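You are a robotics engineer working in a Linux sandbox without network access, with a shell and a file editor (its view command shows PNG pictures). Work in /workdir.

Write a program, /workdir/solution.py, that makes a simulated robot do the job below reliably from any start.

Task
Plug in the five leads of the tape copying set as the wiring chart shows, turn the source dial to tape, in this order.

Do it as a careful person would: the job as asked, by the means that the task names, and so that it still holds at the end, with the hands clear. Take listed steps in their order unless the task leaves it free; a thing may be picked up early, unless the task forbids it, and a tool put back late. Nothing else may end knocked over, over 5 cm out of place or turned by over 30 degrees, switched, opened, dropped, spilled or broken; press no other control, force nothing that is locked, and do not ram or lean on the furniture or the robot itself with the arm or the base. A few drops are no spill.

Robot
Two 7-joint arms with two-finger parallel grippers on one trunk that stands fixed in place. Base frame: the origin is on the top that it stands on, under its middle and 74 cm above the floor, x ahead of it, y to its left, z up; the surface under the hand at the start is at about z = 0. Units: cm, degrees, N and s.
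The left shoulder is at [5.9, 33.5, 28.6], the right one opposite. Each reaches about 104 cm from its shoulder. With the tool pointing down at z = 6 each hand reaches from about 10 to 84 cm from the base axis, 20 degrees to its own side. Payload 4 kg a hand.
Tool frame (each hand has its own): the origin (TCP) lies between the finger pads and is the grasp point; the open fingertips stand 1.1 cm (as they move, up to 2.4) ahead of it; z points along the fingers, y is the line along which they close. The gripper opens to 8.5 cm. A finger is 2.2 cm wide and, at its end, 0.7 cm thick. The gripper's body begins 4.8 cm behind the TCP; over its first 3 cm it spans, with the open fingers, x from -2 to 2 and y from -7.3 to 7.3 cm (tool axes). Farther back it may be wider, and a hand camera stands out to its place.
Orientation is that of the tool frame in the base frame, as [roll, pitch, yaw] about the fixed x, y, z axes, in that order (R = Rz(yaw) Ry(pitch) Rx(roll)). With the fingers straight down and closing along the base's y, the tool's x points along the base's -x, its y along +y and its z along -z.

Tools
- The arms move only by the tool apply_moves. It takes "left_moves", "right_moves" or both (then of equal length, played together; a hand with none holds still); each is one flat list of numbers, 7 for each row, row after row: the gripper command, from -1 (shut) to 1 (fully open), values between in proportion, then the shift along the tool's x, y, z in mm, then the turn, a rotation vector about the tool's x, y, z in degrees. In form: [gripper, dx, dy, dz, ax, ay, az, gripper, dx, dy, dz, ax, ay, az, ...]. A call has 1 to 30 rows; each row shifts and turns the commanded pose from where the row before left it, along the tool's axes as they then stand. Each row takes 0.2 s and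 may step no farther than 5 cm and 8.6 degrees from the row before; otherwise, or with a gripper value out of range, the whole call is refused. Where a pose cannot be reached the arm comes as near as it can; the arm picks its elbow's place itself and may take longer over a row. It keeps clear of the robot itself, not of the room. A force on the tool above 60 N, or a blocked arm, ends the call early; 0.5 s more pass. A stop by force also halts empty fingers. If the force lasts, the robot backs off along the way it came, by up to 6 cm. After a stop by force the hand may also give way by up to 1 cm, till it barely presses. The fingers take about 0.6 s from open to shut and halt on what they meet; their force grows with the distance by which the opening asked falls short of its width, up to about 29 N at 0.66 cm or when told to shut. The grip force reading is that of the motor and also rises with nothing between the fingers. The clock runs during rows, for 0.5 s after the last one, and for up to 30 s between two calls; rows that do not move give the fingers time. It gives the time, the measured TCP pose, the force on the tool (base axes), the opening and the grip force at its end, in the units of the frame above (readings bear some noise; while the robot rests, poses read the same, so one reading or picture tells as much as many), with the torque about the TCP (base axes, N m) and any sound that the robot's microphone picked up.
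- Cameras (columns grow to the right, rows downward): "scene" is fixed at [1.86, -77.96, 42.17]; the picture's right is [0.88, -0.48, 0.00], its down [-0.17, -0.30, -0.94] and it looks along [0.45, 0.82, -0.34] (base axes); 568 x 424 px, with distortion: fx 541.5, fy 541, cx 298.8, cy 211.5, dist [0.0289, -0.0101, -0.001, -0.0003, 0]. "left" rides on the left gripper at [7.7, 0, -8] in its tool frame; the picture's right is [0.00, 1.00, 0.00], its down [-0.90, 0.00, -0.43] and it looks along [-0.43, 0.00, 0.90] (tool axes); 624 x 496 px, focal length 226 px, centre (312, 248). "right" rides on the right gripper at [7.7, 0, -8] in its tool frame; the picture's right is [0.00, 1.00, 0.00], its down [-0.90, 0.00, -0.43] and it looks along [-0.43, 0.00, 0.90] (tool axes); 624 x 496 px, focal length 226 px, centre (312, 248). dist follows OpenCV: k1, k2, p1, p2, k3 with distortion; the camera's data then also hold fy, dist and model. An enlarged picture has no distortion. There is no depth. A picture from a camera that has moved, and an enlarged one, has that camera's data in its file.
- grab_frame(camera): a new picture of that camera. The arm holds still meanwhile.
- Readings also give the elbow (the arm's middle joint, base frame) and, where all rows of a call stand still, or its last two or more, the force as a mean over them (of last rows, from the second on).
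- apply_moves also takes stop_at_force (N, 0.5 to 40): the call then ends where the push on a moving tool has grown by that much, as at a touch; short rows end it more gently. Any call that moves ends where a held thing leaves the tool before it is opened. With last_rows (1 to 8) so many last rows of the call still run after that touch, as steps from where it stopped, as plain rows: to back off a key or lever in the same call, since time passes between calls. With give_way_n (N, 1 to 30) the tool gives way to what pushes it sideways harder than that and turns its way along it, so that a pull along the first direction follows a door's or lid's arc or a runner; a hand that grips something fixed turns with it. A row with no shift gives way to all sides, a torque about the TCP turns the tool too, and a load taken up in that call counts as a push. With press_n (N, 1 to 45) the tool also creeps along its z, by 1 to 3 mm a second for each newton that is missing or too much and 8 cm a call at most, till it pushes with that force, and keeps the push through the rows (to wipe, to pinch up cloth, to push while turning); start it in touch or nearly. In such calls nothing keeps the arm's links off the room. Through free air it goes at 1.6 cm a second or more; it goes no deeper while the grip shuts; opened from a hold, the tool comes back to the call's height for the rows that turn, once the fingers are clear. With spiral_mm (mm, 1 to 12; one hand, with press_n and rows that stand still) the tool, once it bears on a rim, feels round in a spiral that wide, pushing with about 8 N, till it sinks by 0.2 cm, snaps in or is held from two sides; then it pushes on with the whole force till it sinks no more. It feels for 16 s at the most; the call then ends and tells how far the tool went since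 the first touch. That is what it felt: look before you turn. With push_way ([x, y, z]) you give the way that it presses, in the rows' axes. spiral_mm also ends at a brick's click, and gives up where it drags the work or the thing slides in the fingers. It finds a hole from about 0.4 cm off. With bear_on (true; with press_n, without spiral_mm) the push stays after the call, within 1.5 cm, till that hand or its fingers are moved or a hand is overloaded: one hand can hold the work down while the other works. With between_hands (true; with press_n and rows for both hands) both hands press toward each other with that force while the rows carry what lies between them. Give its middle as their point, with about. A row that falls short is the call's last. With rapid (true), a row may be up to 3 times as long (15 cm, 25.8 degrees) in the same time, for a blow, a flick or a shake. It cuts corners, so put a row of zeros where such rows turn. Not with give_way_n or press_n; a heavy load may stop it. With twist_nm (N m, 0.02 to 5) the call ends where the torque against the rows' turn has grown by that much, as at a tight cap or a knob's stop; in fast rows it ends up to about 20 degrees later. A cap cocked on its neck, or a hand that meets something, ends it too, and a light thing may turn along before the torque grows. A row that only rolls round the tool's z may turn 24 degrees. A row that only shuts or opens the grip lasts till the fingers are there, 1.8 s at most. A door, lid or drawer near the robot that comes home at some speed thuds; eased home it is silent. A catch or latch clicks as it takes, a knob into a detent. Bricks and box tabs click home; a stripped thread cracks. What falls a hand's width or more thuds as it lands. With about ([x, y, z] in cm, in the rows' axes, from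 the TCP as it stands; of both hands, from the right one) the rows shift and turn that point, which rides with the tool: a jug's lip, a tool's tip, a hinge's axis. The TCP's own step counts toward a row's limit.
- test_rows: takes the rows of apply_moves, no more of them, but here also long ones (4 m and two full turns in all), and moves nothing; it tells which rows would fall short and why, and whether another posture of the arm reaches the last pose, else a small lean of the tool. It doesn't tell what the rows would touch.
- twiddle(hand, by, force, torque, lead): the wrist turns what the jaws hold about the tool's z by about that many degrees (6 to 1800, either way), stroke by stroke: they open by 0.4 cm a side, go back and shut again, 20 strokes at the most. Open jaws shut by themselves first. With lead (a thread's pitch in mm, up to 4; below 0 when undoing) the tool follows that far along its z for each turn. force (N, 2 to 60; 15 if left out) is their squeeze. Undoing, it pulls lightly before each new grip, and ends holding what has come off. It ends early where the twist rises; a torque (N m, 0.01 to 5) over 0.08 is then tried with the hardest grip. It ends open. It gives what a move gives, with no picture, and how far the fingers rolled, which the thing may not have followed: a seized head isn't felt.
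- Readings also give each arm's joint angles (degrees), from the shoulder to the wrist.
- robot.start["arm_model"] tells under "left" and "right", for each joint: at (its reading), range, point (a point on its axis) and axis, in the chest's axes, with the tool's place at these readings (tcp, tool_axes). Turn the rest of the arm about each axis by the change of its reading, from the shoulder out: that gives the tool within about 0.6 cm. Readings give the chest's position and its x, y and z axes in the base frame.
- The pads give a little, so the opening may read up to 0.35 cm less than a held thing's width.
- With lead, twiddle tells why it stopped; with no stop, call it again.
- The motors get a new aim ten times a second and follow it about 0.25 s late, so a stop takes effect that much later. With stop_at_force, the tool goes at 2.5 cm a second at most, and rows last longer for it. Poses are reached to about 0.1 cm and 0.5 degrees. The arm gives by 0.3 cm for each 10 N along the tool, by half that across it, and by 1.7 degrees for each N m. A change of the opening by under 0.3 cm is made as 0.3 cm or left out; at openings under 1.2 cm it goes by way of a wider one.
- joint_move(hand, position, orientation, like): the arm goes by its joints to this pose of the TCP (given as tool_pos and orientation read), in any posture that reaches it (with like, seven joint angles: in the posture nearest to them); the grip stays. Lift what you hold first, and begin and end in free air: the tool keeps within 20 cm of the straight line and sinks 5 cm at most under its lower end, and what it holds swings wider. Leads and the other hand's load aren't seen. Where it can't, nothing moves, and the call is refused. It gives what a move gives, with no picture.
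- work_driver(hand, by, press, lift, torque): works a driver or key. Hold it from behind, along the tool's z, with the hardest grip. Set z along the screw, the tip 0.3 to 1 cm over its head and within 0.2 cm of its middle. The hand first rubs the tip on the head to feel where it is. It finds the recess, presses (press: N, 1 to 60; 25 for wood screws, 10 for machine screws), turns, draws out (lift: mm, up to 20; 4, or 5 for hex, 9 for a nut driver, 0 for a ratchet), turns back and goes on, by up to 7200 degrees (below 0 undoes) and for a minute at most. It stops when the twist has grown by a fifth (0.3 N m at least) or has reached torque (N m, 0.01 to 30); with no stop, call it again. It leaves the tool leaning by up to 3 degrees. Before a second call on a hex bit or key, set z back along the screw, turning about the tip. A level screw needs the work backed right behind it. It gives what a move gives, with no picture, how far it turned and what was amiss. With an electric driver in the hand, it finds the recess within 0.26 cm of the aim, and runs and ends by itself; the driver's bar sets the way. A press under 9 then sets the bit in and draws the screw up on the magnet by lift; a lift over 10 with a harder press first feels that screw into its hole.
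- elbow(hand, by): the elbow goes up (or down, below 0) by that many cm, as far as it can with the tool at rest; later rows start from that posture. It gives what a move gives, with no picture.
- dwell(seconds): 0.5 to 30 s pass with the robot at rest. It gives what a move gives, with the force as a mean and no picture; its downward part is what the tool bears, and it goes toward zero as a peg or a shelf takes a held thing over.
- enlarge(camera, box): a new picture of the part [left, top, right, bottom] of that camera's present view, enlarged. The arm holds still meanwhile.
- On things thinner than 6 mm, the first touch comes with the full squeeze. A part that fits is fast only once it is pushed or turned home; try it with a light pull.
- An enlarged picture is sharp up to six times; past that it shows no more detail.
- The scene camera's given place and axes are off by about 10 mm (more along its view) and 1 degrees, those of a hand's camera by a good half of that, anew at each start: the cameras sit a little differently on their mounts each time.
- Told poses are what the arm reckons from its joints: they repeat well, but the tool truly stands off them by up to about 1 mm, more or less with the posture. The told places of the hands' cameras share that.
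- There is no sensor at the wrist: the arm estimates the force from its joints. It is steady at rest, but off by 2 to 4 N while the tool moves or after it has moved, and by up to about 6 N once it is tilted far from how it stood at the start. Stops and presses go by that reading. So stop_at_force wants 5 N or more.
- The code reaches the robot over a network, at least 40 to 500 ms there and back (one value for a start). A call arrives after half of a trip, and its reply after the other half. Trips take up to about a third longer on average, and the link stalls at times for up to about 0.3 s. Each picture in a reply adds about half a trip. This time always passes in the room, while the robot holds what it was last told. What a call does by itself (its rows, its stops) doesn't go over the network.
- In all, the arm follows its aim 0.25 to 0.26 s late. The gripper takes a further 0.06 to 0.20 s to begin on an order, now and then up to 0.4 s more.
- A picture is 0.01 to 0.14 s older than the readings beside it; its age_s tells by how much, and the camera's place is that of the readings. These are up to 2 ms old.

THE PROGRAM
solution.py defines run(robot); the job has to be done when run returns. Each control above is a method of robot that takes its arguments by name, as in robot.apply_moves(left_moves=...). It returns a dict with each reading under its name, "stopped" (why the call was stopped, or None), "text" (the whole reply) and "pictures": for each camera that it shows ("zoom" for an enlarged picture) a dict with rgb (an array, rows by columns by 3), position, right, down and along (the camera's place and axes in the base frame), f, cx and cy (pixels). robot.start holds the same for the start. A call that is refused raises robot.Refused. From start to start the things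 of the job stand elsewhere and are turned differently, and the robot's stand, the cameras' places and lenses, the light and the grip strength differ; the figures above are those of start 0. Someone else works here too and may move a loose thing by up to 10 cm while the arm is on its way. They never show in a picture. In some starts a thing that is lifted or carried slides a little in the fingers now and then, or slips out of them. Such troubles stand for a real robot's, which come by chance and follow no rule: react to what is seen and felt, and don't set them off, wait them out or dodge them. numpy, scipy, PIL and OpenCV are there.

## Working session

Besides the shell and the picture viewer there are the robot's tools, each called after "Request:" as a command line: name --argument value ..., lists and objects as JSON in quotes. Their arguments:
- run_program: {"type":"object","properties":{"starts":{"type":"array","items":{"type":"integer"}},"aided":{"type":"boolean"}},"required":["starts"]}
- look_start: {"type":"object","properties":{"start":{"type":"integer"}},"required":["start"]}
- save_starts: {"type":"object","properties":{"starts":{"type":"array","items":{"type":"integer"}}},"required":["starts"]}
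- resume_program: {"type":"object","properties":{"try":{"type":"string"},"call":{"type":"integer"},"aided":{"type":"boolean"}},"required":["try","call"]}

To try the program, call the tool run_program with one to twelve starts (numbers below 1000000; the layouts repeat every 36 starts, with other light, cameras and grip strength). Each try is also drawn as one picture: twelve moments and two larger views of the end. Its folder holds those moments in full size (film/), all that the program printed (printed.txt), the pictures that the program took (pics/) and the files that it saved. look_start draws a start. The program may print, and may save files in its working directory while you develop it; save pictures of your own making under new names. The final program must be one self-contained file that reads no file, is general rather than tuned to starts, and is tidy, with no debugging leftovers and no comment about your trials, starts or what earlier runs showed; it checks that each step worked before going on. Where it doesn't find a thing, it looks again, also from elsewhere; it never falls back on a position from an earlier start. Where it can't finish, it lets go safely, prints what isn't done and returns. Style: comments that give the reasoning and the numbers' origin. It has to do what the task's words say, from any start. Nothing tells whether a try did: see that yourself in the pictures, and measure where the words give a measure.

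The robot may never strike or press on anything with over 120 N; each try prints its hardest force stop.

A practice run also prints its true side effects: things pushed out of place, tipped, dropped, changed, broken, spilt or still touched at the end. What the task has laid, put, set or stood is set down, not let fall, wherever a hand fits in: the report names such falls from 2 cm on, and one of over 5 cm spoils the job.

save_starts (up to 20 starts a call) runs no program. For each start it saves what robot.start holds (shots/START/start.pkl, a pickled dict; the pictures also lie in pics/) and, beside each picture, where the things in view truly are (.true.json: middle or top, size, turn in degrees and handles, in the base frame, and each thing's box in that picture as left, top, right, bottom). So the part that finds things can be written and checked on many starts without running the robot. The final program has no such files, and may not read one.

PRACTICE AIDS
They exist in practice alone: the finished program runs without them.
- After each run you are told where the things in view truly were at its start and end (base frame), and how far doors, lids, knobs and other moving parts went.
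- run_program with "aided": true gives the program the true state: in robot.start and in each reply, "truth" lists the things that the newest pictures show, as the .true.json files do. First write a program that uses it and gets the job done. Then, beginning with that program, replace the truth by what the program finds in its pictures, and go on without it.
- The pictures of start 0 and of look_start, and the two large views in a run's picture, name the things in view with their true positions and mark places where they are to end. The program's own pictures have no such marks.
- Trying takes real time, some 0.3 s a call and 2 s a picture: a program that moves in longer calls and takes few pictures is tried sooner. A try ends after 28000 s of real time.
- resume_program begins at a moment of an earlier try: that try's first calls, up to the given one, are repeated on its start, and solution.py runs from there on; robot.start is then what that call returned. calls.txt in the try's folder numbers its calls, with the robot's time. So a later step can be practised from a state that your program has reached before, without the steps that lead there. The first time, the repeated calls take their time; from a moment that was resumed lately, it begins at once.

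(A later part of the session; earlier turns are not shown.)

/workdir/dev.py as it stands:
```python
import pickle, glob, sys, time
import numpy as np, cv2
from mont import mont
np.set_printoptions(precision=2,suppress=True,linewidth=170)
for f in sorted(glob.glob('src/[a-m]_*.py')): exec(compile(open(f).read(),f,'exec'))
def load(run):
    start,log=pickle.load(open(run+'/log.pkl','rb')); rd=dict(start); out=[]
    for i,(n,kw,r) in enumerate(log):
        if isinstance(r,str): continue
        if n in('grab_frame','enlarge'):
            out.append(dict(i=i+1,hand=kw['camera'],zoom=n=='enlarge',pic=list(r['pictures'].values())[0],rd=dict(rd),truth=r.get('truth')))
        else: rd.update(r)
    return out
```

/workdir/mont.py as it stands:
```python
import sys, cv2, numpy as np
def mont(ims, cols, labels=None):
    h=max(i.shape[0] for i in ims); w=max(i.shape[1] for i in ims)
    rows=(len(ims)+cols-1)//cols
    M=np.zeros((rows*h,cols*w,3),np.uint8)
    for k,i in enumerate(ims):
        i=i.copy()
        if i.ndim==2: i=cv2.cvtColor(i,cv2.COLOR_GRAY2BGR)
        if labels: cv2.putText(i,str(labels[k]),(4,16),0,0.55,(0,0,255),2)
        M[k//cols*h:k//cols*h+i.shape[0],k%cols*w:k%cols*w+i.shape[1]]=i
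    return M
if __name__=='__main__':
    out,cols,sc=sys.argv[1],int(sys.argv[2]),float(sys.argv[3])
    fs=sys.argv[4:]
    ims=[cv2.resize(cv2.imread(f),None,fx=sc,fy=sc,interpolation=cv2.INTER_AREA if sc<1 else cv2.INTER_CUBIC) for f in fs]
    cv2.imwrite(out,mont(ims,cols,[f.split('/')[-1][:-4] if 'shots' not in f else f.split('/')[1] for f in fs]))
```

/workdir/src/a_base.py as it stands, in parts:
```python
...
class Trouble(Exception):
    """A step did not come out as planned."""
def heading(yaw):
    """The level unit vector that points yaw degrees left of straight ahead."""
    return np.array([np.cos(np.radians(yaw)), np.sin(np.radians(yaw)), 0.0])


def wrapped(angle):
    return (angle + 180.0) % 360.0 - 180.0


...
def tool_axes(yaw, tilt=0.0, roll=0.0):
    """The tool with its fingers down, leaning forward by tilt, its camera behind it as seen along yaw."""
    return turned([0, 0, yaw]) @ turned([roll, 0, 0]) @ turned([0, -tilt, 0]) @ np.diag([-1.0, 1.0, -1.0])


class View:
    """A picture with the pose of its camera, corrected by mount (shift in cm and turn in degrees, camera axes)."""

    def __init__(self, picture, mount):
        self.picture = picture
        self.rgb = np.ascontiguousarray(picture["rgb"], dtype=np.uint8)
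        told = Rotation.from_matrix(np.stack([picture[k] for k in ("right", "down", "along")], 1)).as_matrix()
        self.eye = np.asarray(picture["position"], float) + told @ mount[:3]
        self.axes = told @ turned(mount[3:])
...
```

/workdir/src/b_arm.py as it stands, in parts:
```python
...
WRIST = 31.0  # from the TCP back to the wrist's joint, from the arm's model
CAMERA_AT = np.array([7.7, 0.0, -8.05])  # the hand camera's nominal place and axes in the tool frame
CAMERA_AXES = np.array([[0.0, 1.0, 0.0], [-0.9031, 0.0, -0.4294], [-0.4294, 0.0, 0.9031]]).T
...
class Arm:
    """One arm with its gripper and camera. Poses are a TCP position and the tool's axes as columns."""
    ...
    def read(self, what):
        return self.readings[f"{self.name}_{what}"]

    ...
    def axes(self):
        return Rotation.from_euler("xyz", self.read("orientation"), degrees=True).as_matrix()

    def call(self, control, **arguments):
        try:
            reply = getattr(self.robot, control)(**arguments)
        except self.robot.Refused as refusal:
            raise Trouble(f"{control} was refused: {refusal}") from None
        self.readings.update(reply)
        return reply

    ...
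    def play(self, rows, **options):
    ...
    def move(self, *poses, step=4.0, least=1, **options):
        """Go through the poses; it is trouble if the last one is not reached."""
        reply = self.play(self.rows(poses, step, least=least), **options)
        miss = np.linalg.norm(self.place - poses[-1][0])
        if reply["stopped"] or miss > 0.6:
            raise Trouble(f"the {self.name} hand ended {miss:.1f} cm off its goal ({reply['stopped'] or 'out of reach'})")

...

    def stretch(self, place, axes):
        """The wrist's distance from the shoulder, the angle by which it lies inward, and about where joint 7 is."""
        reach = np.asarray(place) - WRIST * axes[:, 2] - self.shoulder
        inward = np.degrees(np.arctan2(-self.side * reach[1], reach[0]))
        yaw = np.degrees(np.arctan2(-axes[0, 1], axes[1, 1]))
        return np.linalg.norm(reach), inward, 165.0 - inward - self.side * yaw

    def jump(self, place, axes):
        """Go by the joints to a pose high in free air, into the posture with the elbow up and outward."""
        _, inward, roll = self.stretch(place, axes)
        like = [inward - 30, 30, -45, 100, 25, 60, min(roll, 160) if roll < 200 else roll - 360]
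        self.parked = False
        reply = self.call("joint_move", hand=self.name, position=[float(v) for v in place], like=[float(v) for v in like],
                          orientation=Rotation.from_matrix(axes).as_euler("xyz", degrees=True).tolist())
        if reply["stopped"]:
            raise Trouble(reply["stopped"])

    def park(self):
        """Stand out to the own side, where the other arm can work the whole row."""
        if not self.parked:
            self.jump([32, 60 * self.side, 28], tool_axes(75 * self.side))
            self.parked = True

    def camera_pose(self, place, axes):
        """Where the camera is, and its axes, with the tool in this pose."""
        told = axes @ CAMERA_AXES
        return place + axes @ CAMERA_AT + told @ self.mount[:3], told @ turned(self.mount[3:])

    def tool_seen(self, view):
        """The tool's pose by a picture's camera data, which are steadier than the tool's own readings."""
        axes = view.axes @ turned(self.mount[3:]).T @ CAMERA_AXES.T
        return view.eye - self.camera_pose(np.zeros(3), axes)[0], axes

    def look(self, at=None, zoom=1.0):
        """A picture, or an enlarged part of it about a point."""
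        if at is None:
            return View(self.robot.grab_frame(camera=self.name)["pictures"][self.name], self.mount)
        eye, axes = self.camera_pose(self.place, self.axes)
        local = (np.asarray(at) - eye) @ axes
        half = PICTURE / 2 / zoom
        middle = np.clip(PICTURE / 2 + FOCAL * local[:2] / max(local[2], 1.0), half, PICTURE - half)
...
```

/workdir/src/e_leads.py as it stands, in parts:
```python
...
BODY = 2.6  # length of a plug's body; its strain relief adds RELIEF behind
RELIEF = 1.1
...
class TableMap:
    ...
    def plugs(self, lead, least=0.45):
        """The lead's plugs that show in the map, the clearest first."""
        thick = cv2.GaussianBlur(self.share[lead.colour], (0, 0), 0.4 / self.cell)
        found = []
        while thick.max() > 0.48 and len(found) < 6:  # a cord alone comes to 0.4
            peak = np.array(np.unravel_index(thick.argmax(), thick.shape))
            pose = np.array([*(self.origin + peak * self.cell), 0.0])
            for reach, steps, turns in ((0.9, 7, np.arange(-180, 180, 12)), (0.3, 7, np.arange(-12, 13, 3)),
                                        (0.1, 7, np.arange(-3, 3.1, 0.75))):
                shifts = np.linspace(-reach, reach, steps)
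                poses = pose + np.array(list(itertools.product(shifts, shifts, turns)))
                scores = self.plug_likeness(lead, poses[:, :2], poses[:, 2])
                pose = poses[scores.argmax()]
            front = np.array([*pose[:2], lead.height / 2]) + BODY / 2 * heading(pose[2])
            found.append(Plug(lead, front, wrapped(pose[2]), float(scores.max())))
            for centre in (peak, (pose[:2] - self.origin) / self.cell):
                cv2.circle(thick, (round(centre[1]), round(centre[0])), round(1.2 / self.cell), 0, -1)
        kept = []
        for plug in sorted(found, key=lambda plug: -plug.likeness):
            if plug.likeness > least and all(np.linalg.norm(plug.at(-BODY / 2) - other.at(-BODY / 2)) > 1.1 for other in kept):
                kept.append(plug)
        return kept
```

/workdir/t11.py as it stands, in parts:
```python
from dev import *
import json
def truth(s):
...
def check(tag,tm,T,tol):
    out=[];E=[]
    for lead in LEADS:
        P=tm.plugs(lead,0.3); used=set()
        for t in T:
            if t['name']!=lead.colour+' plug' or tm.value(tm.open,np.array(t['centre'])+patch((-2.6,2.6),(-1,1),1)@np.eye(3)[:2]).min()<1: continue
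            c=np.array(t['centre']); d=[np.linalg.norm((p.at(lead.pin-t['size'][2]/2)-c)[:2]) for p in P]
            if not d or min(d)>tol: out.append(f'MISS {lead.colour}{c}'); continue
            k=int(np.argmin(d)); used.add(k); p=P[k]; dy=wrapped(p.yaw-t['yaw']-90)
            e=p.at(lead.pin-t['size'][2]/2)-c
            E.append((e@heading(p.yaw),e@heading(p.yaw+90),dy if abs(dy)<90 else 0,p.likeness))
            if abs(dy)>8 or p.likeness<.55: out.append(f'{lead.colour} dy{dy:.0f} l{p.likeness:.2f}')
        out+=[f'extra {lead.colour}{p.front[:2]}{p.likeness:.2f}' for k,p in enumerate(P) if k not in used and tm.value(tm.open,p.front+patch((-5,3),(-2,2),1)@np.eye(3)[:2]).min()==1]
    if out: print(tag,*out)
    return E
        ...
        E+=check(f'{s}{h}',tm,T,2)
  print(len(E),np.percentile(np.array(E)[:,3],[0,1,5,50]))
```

View /workdir/v/lay.png

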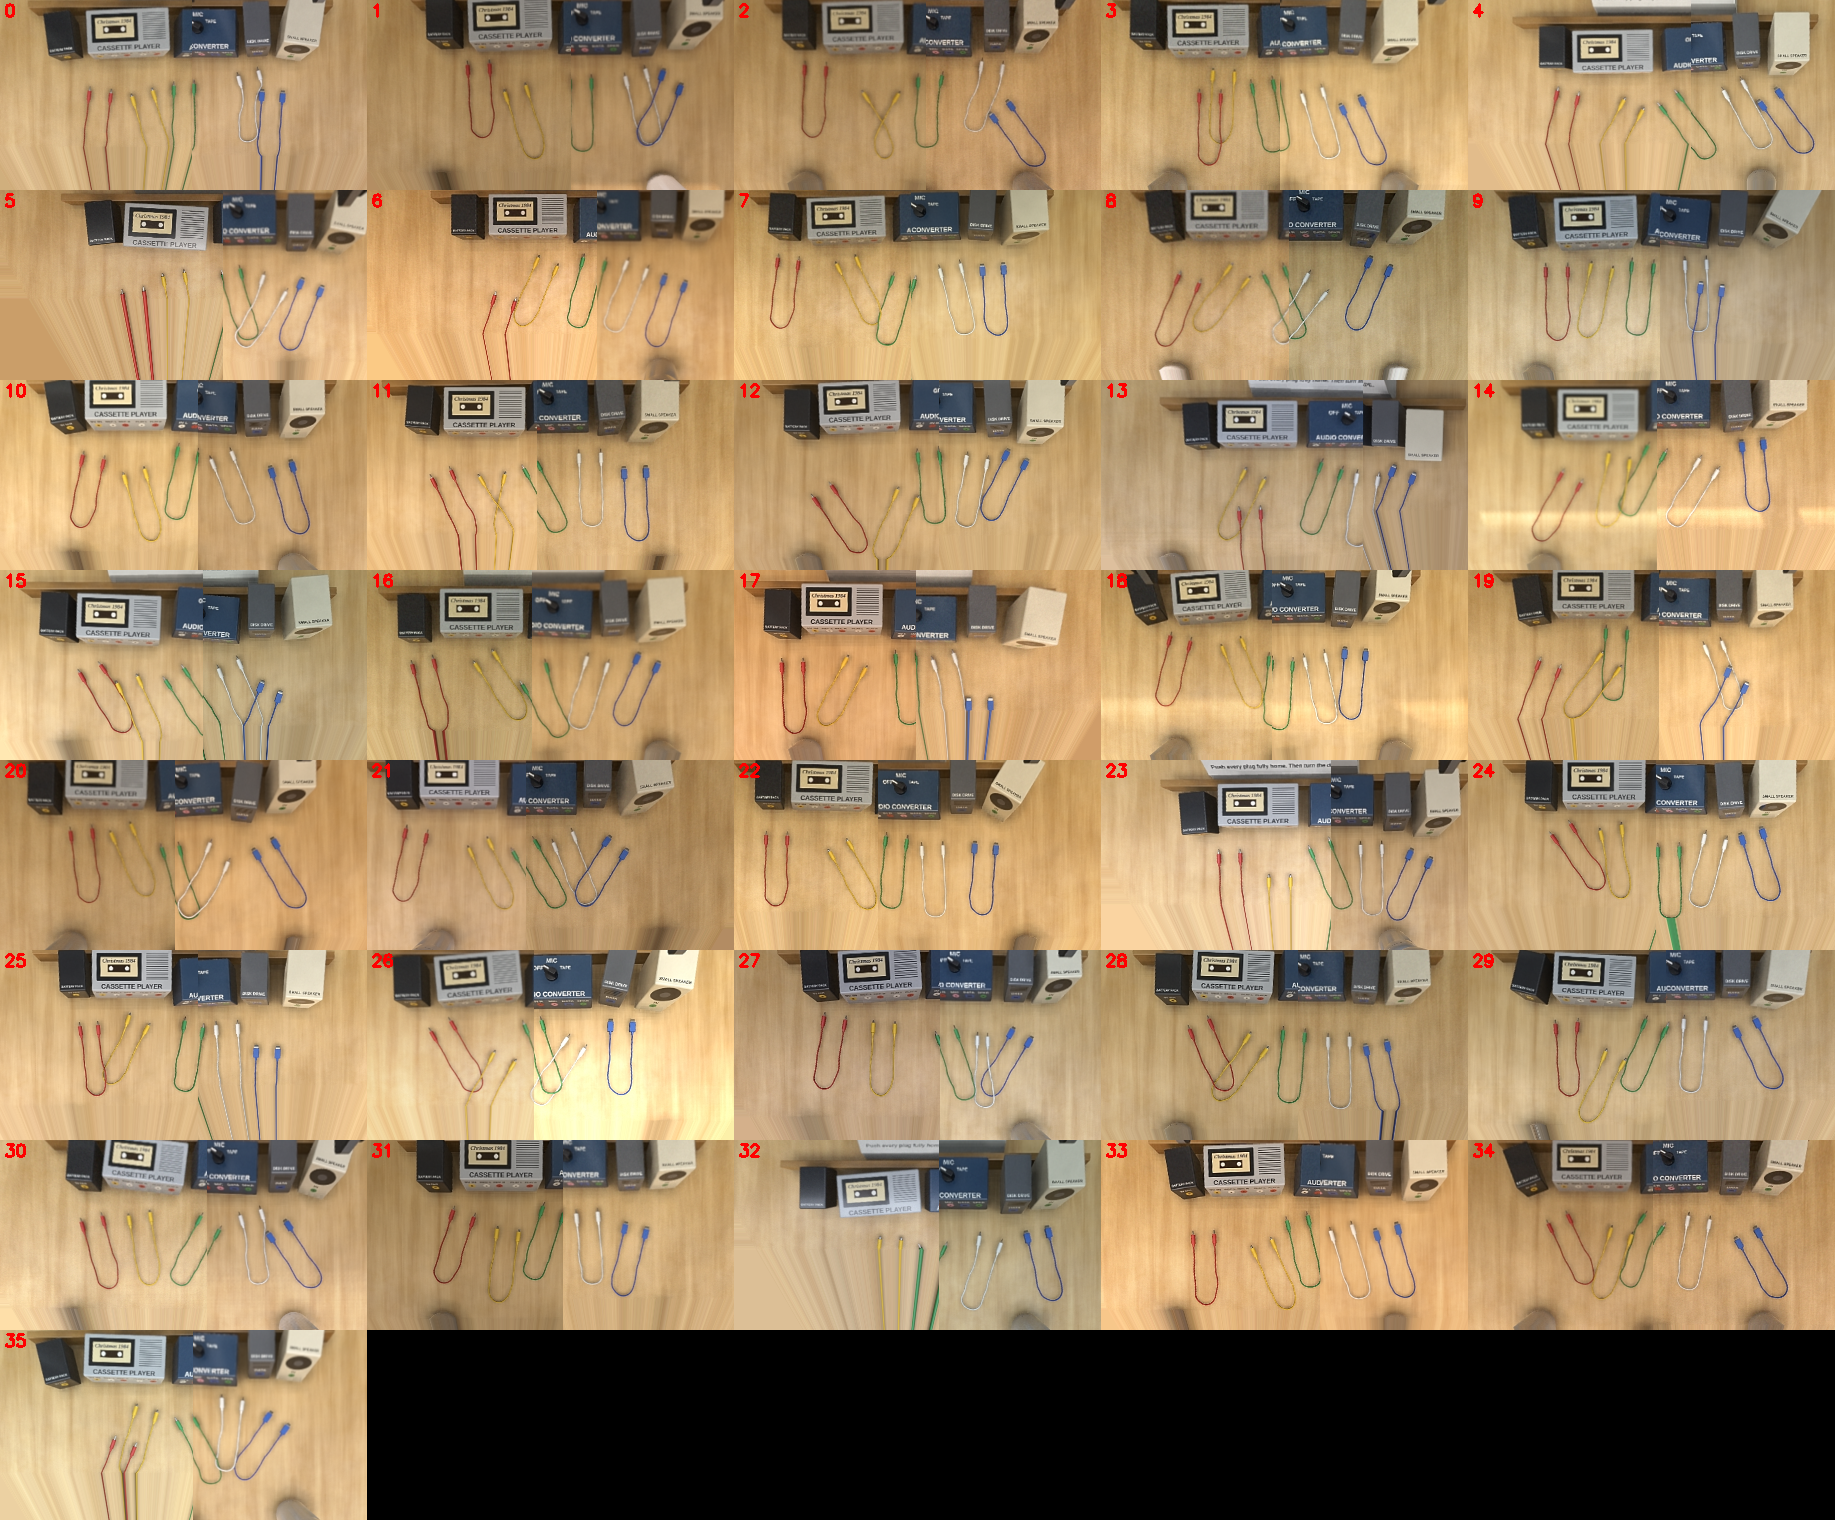

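```bash
cd /workdir && ls runs/005_start0 runs/005_start0/pics | head -60; cat runs/005_start0/calls.txt | cut -c1-150 | tail -32; python3 - <<'EOF'
import pickle
d=pickle.load(open('shots/0/start.pkl','rb'))
for j in d['arm_model']['left']['joints'] if 'joints' in d['arm_model']['left'] else [d['arm_model']['left']]: print(j)
EOF
```

```text
runs/005_start0:
calls.txt
film
film.png
log.pkl
pics
printed.txt
solution.py

runs/005_start0/pics:
000_left.json
000_left.png
000_right.json
000_right.png
000_scene.json
000_scene.png
007_scene.json
007_scene.png
014_scene.json
014_scene.png
015_zoom.json
015_zoom.png
018_scene.json
018_scene.png
019_zoom.json
019_zoom.png
022_scene.json
022_scene.png
023_zoom.json
023_zoom.png
025_scene.json
025_scene.png
027_scene.json
027_scene.png
029_scene.json
029_scene.png
031_scene.json
031_scene.png
033_scene.json
033_scene.png
035_scene.json
035_scene.png
037_scene.json
037_scene.png
039_scene.json
039_scene.png
041_scene.json
041_scene.png
043_scene.json
043_scene.png
044_zoom.json
044_zoom.png
047_left.json
047_left.png
14 19.6 s apply_moves
15 20.9 s apply_moves
16 21.1 s grab_frame
17 21.4 s enlarge
18 22.9 s apply_moves
19 23.8 s apply_moves
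20 24.0 s grab_frame
21 24.4 s enlarge
22 25.5 s apply_moves
23 25.7 s grab_frame
24 26.7 s apply_moves
25 26.9 s grab_frame
26 28.0 s apply_moves
27 28.2 s grab_frame
28 29.2 s apply_moves
29 29.4 s grab_frame
30 30.5 s apply_moves
31 30.7 s grab_frame
32 31.7 s apply_moves
33 32.0 s grab_frame
34 33.0 s apply_moves
35 33.2 s grab_frame
36 34.2 s apply_moves
37 34.5 s grab_frame
38 35.5 s apply_moves
39 35.7 s grab_frame
40 37.5 s apply_moves
41 37.8 s grab_frame
42 38.1 s enlarge
43 40.1 s apply_moves
44 41.4 s apply_moves
45 41.6 s grab_frame
{'at': [-9.37, 17.76, -45.87, 83.61, 12.7, 83.9, 143.52], 'range': [[-175.0, 175.0], [-126.0, 126.0], [-175.0, 175.0], [2.0, 145.0], [-175.0, 175.0], [-117.0, 117.0], [-175.0, 175.0]], 'point': [[6.0, 33.0, -12.83], [5.91, 33.53, 0.0], [12.14, 35.2, 20.04], [18.11, 35.74, 40.21], [34.43, 22.91, 38.17], [42.89, 16.64, 37.05], [42.89, 16.61, 20.31]], 'axis': [[0.0, 0.0, -1.0], [-0.1628, 0.9867, 0.0], [0.3009, 0.0497, 0.9524], [0.5611, 0.7983, -0.2189], [0.7998, -0.591, -0.105], [0.5942, 0.8043, -0.0003], [0.0008, -0.0009, -1.0]], 'slides': [False, False, False, False, False, False, False], 'tcp': [42.9, 16.6, 6.1], 'tool_axes': [[-1.0, -0.0004, -0.0008], [-0.0004, 1.0, -0.0009], [0.0008, -0.0009, -1.0]]}
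```

```bash
cd /workdir && python3 mont.py v/a.png 2 1 runs/005_start0/pics/0{15,19,23,44}_zoom.png; grep -n "test_rows" -A6 explib.py exp2.py | head -30
```

```text
(no output)
```

View /workdir/v/a.png

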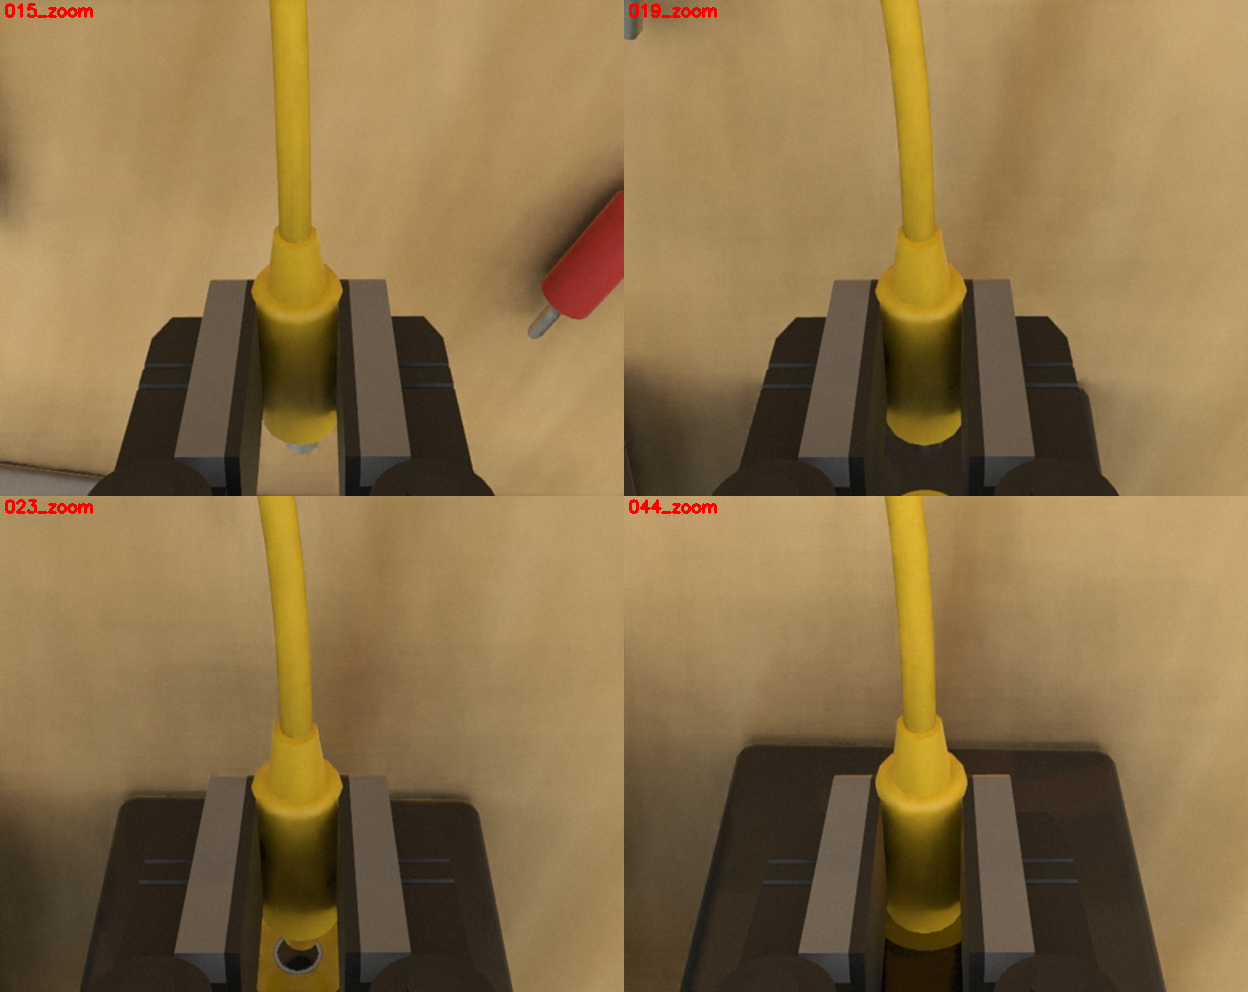

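```bash
cd /workdir && python3 - <<'EOF'
import re
s=open('src/b_arm.py').read()
old=s[s.index('    def stretch('):s.index('    def park(')]
new='''    def stretch(self, place, axes):
        """The wrist's distance from the shoulder, the angle by which it lies inward, and about where joint 7 is."""
        reach = np.asarray(place) - WRIST * axes[:, 2] - self.shoulder
        inward = np.degrees(np.arctan2(-self.side * reach[1], reach[0]))
        return np.linalg.norm(reach), inward, wrapped(150.0 - inward - self.side * yaw_and_tilt(axes)[0]) + 15.0

    def ease(self, *poses):
        """How far the worst of these poses is from the arm's limits, in cm (5 degrees of joint 7 count as one)."""
        stretches = [self.stretch(*pose) for pose in poses]
        return min(min(reach - NEAREST, FARTHEST - reach, (185.0 - roll) / 5, (roll + 160.0) / 5) for reach, _, roll in stretches)

    def can(self, *poses):
        """Whether the arm really gets through these poses from where it is."""
        rows = self.rows(poses, step=30.0, turn=60.0)
        text = self.robot.test_rows(**{f"{self.name}_moves": [float(value) for row in rows for value in row]})["text"]
        self.said = text
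        return "short" not in text or "no row" in text.lower()

    def way_to(self, place, axes):
        """Poses up, across above the devices and down, turning the way round that joint 7 allows."""
        ends = []
        for at, tool in ((self.place, self.axes), (np.asarray(place, float), axes)):
            _, inward, roll = self.stretch(at, tool)
            ends.append(np.r_[at[:2], max(at[2], ABOVE), self.side * (165.0 - inward - roll), yaw_and_tilt(tool)[1]])
        poses = []
        for *at, yaw, tilt in np.linspace(*ends, 2 + int(max(abs(ends[1] - ends[0]) / (12, 12, 12, 40, 40)))):
            while self.stretch(at, tool_axes(yaw, tilt))[0] < NEAREST + 1:  # the elbow bends no further: go over
                at[2] += 1.0
            poses.append((np.array(at), tool_axes(yaw, tilt)))
        return [*poses, (np.asarray(place, float), axes)]

    def jump(self, place, axes):
        """Go by the joints to a pose high in free air, into the posture with the elbow up and outward."""
        _, inward, roll = self.stretch(place, axes)
        like = [inward - 30, 30, -45, 100, 25, 60, min(roll, 160)]
        self.parked = False
        reply = self.call("joint_move", hand=self.name, position=[float(v) for v in place], like=[float(v) for v in like],
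                          orientation=Rotation.from_matrix(axes).as_euler("xyz", degrees=True).tolist())
        if reply["stopped"]:
            raise Trouble(reply["stopped"])

'''
s=s.replace(old,new)
s=s.replace('''CAMERA_AT =''','''NEAREST, FARTHEST = 25.5, 72.0  # the wrist's distance from the shoulder at the limits of the elbow
ABOVE = 19.0  # a TCP height at which the fingers clear the 14 cm of the speaker
CAMERA_AT =''',1)
open('src/b_arm.py','w').write(s)
s=open('src/a_base.py').read()
s=s.replace('''class View:''','''def yaw_and_tilt(axes):
    yaw = np.degrees(np.arctan2(-axes[0, 1], axes[1, 1]))
    return yaw, np.degrees(np.arctan2(axes[:, 2] @ heading(yaw), -axes[2, 2]))


class View:''')
open('src/a_base.py','w').write(s)

s=open('src/e_leads.py').read()
old=s[s.index('        kept = []'):]
new='''        kept = []
        for plug in sorted(found, key=lambda plug: -plug.likeness):
            # A plug's tail can pass for a second, fainter plug: none may overlap a clearer one.
            spine = plug.at(np.linspace(-BODY, 0, 6))[:, None]
            if plug.likeness > least and all(
                    np.linalg.norm(spine - other.at(np.linspace(-BODY - RELIEF, 0, 12)), axis=-1).min() > 0.8 for other in kept):
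                kept.append(plug)
        return kept
'''
s=s.replace(old,new)
open('src/e_leads.py','w').write(s)
EOF
sed -i 's/    if out: print(tag,\*out)/    if out and V: print(tag,*out)\n    N[0]+=sum("MISS" in o for o in out); N[1]+=sum("extra" in o for o in out)/; s/^import json/import json\nV=True; N=[0,0]/; s/^  E=\[\]$/  E=[]; V=False/; s/^  print(len(E),np.perc/  print(N,len(E),np.perc/' t11.py && python3 t11.py | cut -c1-220
cat > src/x_reach.py <<'EOF'
def run(robot):
    rd = dict(robot.start)
    L, R = [Arm(robot, n, rd) for n in ('left', 'right')]
    R.park()
    L.jump([34, 5, 36], tool_axes(0))
    print(L.read('joint angles'))
    k = 0
    for x, y, z, tilt in ((41, 35, 5.7, 15), (45, 40, 5.7, 10), (35, 20, 2.7, 10), (42, 0, 5.7, 15), (51, -7, 10, 0), (51, 3, 10, 0), (42,-30,5.7,20)):
        out = []
        for yaw in (0, -10, -20, -30, -45, -60, -75, -90):
            p = ([x, y, z], tool_axes(yaw, tilt))
            r = robot.test_rows(left_moves=[float(v) for row in L.rows(L.way_to(*p), 30, 60) for v in row])
            if k < 1 or (k < 40 and k % 13 == 7): print(list(r), r['text'])
            k += 1
            out.append('%d:%d %s' % (yaw, L.stretch(*p)[2], r['text'][:14]))
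        print(x, y, round(L.stretch(*p)[0]), out)
EOF
cat src/a_base.py src/b_arm.py src/x_reach.py > solution.py
```

```text
start13 left 10 [ 0.27  0.06 -0.97  0.83] [0.1  0.08 1.51 0.11] 1.3
start13 right 10 [ 0.11 -0.07 -1.2   0.83] [0.09 0.08 1.26 0.11] 1.2
start19 left 10 [0.11 0.02 0.2  0.82] [0.11 0.07 0.7  0.11] 1.2
start19 right 10 [ 0.03 -0.21 -0.03  0.83] [0.06 0.11 0.76 0.11] 1.1
start22 left 10 [-0.01  0.22  0.68  0.81] [0.1 0.1 1.7 0.1] 1.1
start22 right 10 [0.06 0.1  0.45 0.81] [0.06 0.1  2.04 0.1 ] 1.2
start26left extra yellow[26.64 19.66]0.46
start26 left 10 [-0.    0.15 -0.33  0.85] [0.21 0.13 1.05 0.07] 1.2
start26right extra yellow[20.07 24.49]0.49
start26 right 10 [ 0.16  0.05 -0.33  0.84] [0.15 0.03 0.99 0.08] 1.1
start8 left 10 [ 0.24 -0.01 -0.62  0.83] [0.16 0.12 1.41 0.09] 1.1
start8 right 10 [ 0.21  0.   -0.47  0.83] [0.09 0.05 1.38 0.09] 1.1
[6, 26] 658 [0.5  0.57 0.65 0.8 ]
```

Request:
run_program --starts '[0]'

```text
start 0: the program ran to its end; ended at 17 s after 58 calls; force stops 0; side effects: none; picture: runs/007_start0/film.png
truly, at the start (base frame, cm): red lead middle [22.2, 26.8, 0.3]; red plug middle [34.3, 28.5, 0.6], turned -97.0 degrees; red plug middle [33.6, 22.2, 0.6], turned -97.0 degrees; yellow lead middle [22.0, 9.1, 0.3]; yellow plug middle [32.3, 15.4, 0.6], turned -74.0 degrees; yellow plug middle [34.1, 9.2, 0.6], turned -74.0 degrees; green lead middle [23.7, 0.2, 0.3]; green plug middle [35.6, 3.3, 0.6], turned -90.0 degrees; green plug middle [35.6, -3.1, 0.6], turned -90.0 degrees; white lead middle [27.1, -20.0, 0.2]; white plug middle [37.9, -17.0, 0.6], turned -75.0 degrees; white plug middle [39.5, -23.2, 0.6], turned -75.0 degrees; blue lead middle [21.0, -26.3, 0.3]; blue plug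 middle [32.8, -23.9, 0.5], turned -94.0 degrees; blue plug middle [32.3, -30.3, 0.5], turned -94.0 degrees; source dial middle [50.8, -6.9, 8.1], turned to 0.0 degrees (shut 0.0, open 120.0)
truly, at the end (base frame, cm): red lead middle [22.2, 26.8, 0.3]; red plug middle [34.3, 28.5, 0.6], turned -97.0 degrees; red plug middle [33.6, 22.2, 0.6], turned -97.0 degrees; yellow lead middle [22.0, 9.1, 0.3]; yellow plug middle [32.3, 15.4, 0.6], turned -74.0 degrees; yellow plug middle [34.1, 9.2, 0.6], turned -74.0 degrees; green lead middle [23.7, 0.2, 0.3]; green plug middle [35.6, 3.3, 0.6], turned -90.0 degrees; green plug middle [35.6, -3.1, 0.6], turned -90.0 degrees; white lead middle [27.1, -20.0, 0.2]; white plug middle [37.9, -17.0, 0.6], turned -75.0 degrees; white plug middle [39.5, -23.2, 0.6], turned -75.0 degrees; blue lead middle [21.0, -26.3, 0.3]; blue plug middle [32.8, -23.9, 0.5], turned -94.0 degrees; blue plug middle [32.3, -30.3, 0.5], turned -94.0 degrees; source dial middle [50.8, -6.9, 8.1], turned to 0.0 degrees (shut 0.0, open 120.0)
truly, parts that move: source dial turns from 0 (shut) to 120 (open) degrees: 0 at the start, 0 to 0 on the way, 0 at the end
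[9.1, 16.9, -49.1, 82.7, 12.8, 86.1, 122.2]
['stopped', 'text', 'every row is in reach', 'pictures'] every row is in reach
['stopped', 'text', 'every row is in reach', 'pictures'] every row is in reach
41 35 37 ['0:169 every row is i', '-10:182 every row is i', '-20:194 every row is i', '-30:-152 every row is i', '-45:-135 every row is i', '-60:-118 every row is i', '-75:-103 every row is i', '-90:-89 every row is i']
45 40 42 ['0:176 every row is i', '-10:188 every row is i', '-20:-160 every row is i', '-30:-149 every row is i', '-45:-132 every row is i', '-60:-117 every row is i', '-75:-102 every row is i', '-90:-87 every row is i']
['stopped', 'text', 'every row is in reach', 'pictures'] every row is in reach
35 20 30 ['0:136 every row is i', '-10:148 every row is i', '-20:160 every row is i', '-30:172 every row is i', '-45:189 every row is i', '-60:-152 every row is i', '-75:-135 every row is i', '-90:-119 every row is i']
42 0 44 ['0:115 every row is i', '-10:126 every row is i', '-20:138 every row is i', '-30:150 every row is i', '-45:167 every row is i', '-60:185 every row is i', '-75:-156 every row is i', '-90:-139 every row is i']
['stopped', 'text', 'every row is in reach', 'pictures'] every row is in reach
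51 -7 61 ['0:123 every row is i', '-10:133 every row is i', '-20:143 every row is i', '-30:153 every row is i', '-45:168 every row is i', '-60:183 every row is i', '-75:-161 every row is i', '-90:-146 every row is i']
51 3 55 ['0:131 every row is i', '-10:141 every row is i', '-20:151 every row is i', '-30:161 every row is i', '-45:176 every row is i', '-60:191 every row is i', '-75:-153 every row is i', '-90:-138 every row is i']
42 -30 64 ['0:96 every row is i', '-10:107 every row is i', '-20:118 every row is i', '-30:129 every row is i', '-45:147 every row is i', '-60:164 every row is i', '-75:182 every row is i', '-90:-160 every row is i']
```

```bash
cd /workdir && cat > src/x_reach.py <<'EOF'
def run(robot):
    rd = dict(robot.start)
    L, R = [Arm(robot, n, rd) for n in ('left', 'right')]
    R.park()
    L.jump([34, 5, 36], tool_axes(0))
    k = 0
    for x, y, z, tilt in ((41, 35, 5.7, 15), (45, 40, 5.7, 10), (35, 20, 2.7, 10), (42, 0, 5.7, 15), (51, -7, 10, 0), (51, 3, 10, 0), (42,-30,5.7,20)):
        for yaw in range(-10, -170, -10):
            p = ([x, y, z], tool_axes(yaw, tilt))
            r = robot.test_rows(left_moves=[float(v) for row in L.rows([*L.way_to([x, y, z], tool_axes(0, tilt)), p], 30, 60) for v in row])
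            if 'every row is in reach' not in r['text']: break
        print(x, y, yaw, round(L.stretch(*p)[2] % 360), r['text'][:300] if k < 2 else '')
        k += 1
    L.move(*L.way_to([51, 0, 22], tool_axes(0)))
    for yaw in (-30, -60, -80, -30, 60):
        L.play(L.rows([([51, 0, 22], tool_axes(yaw))]))
        print(yaw, L.place, L.read('orientation'), L.read('joint angles'), L.read('elbow'))
    print(list(rd))
EOF
cat src/a_base.py src/b_arm.py src/x_reach.py > solution.py
```

```text
(no output)
```

Request:
run_program --starts '[0]'

```text
start 0: the program ran to its end; ended at 31 s after 73 calls; force stops 0; side effects: none; picture: runs/008_start0/film.png
truly, at the start (base frame, cm): red lead middle [22.2, 26.8, 0.3]; red plug middle [34.3, 28.5, 0.6], turned -97.0 degrees; red plug middle [33.6, 22.2, 0.6], turned -97.0 degrees; yellow lead middle [22.0, 9.1, 0.3]; yellow plug middle [32.3, 15.4, 0.6], turned -74.0 degrees; yellow plug middle [34.1, 9.2, 0.6], turned -74.0 degrees; green lead middle [23.7, 0.2, 0.3]; green plug middle [35.6, 3.3, 0.6], turned -90.0 degrees; green plug middle [35.6, -3.1, 0.6], turned -90.0 degrees; white lead middle [27.1, -20.0, 0.2]; white plug middle [37.9, -17.0, 0.6], turned -75.0 degrees; white plug middle [39.5, -23.2, 0.6], turned -75.0 degrees; blue lead middle [21.0, -26.3, 0.3]; blue plug middle [32.8, -23.9, 0.5], turned -94.0 degrees; blue plug middle [32.3, -30.3, 0.5], turned -94.0 degrees; source dial middle [50.8, -6.9, 8.1], turned to 0.0 degrees (shut 0.0, open 120.0)
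truly, at the end (base frame, cm): red lead middle [22.2, 26.8, 0.3]; red plug middle [34.3, 28.5, 0.6], turned -97.0 degrees; red plug middle [33.6, 22.2, 0.6], turned -97.0 degrees; yellow lead middle [22.0, 9.1, 0.3]; yellow plug middle [32.3, 15.4, 0.6], turned -74.0 degrees; yellow plug middle [34.1, 9.2, 0.6], turned -74.0 degrees; green lead middle [23.7, 0.2, 0.3]; green plug middle [35.6, 3.3, 0.6], turned -90.0 degrees; green plug middle [35.6, -3.1, 0.6], turned -90.0 degrees; white lead middle [27.1, -20.0, 0.2]; white plug middle [37.9, -17.0, 0.6], turned -75.0 degrees; white plug middle [39.5, -23.2, 0.6], turned -75.0 degrees; blue lead middle [21.0, -26.3, 0.3]; blue plug middle [32.8, -23.9, 0.5], turned -94.0 degrees; blue plug middle [32.3, -30.3, 0.5], turned -94.0 degrees; source dial middle [50.8, -6.9, 8.1], turned to 0.0 degrees (shut 0.0, open 120.0)
truly, parts that move: source dial turns from 0 (shut) to 120 (open) degrees: 0 at the start, 0 to 0 on the way, 0 at the end
41 35 -70 251 left hand would fall short: row 7 (row 7: joint 6, 7 at its end (1 is at the shoulder); short by 0.2 cm and 4.0 degrees; another posture of the arm reaches the last pose)
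45 40 -60 243 left hand would fall short: row 6 (row 6: joint 7 at its end (1 is at the shoulder); short by 0.0 cm and 5.0 degrees; another posture of the arm reaches the last pose)
35 20 -160 307 
42 0 -100 231 
51 -7 -80 203 
51 3 -90 221 
42 -30 -90 199 
-30 [51.02  0.06 22.06] [-179.9, 0.0, 150.0] [13.9, 45.5, -47.2, 67.8, 32.1, 79.4, 152.3] [35.0, 26.58, 58.4]
-60 [ 5.094e+01 -3.000e-02  2.201e+01] [-179.9, 0.1, 119.7] [9.5, 50.9, -62.0, 67.6, 43.4, 84.4, 175.7] [38.01, 28.5, 55.6]
-80 [5.093e+01 1.000e-02 2.199e+01] [179.6, -0.2, 103.9] [10.2, 77.9, -114.7, 67.8, 87.8, 117.5, 175.0] [46.6, 27.21, 38.0]
-30 [ 5.098e+01 -2.000e-02  2.201e+01] [-179.9, 0.1, 150.0] [6.4, 66.4, -93.4, 67.5, 69.2, 101.7, 133.2] [44.21, 29.9, 46.01]
60 [ 5.103e+01 -1.000e-02  2.206e+01] [179.7, 0.0, -120.2] [6.7, 59.8, -80.7, 66.8, 58.5, 94.2, 48.1] [41.9, 29.82, 50.29]
['stopped', 'text', 'time', 'left_tool_pos', 'left_orientation', 'left_contact_force', 'left_moment', 'left_finger_gap', 'left_grasp_force', 'left_joint angles', 'left_elbow', 'right_tool_pos', 'right_orientation', 'right_contact_force', 'right_moment', 'right_finger_gap', 'right_grasp_force', 'right_joint angles', 'right_elbow', 'chest position', 'chest axes', 'pictures', 'arm_model', "left joints allow a turn about the tool's z of", 'left hand out of reach, approached as far as the arm can']
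```

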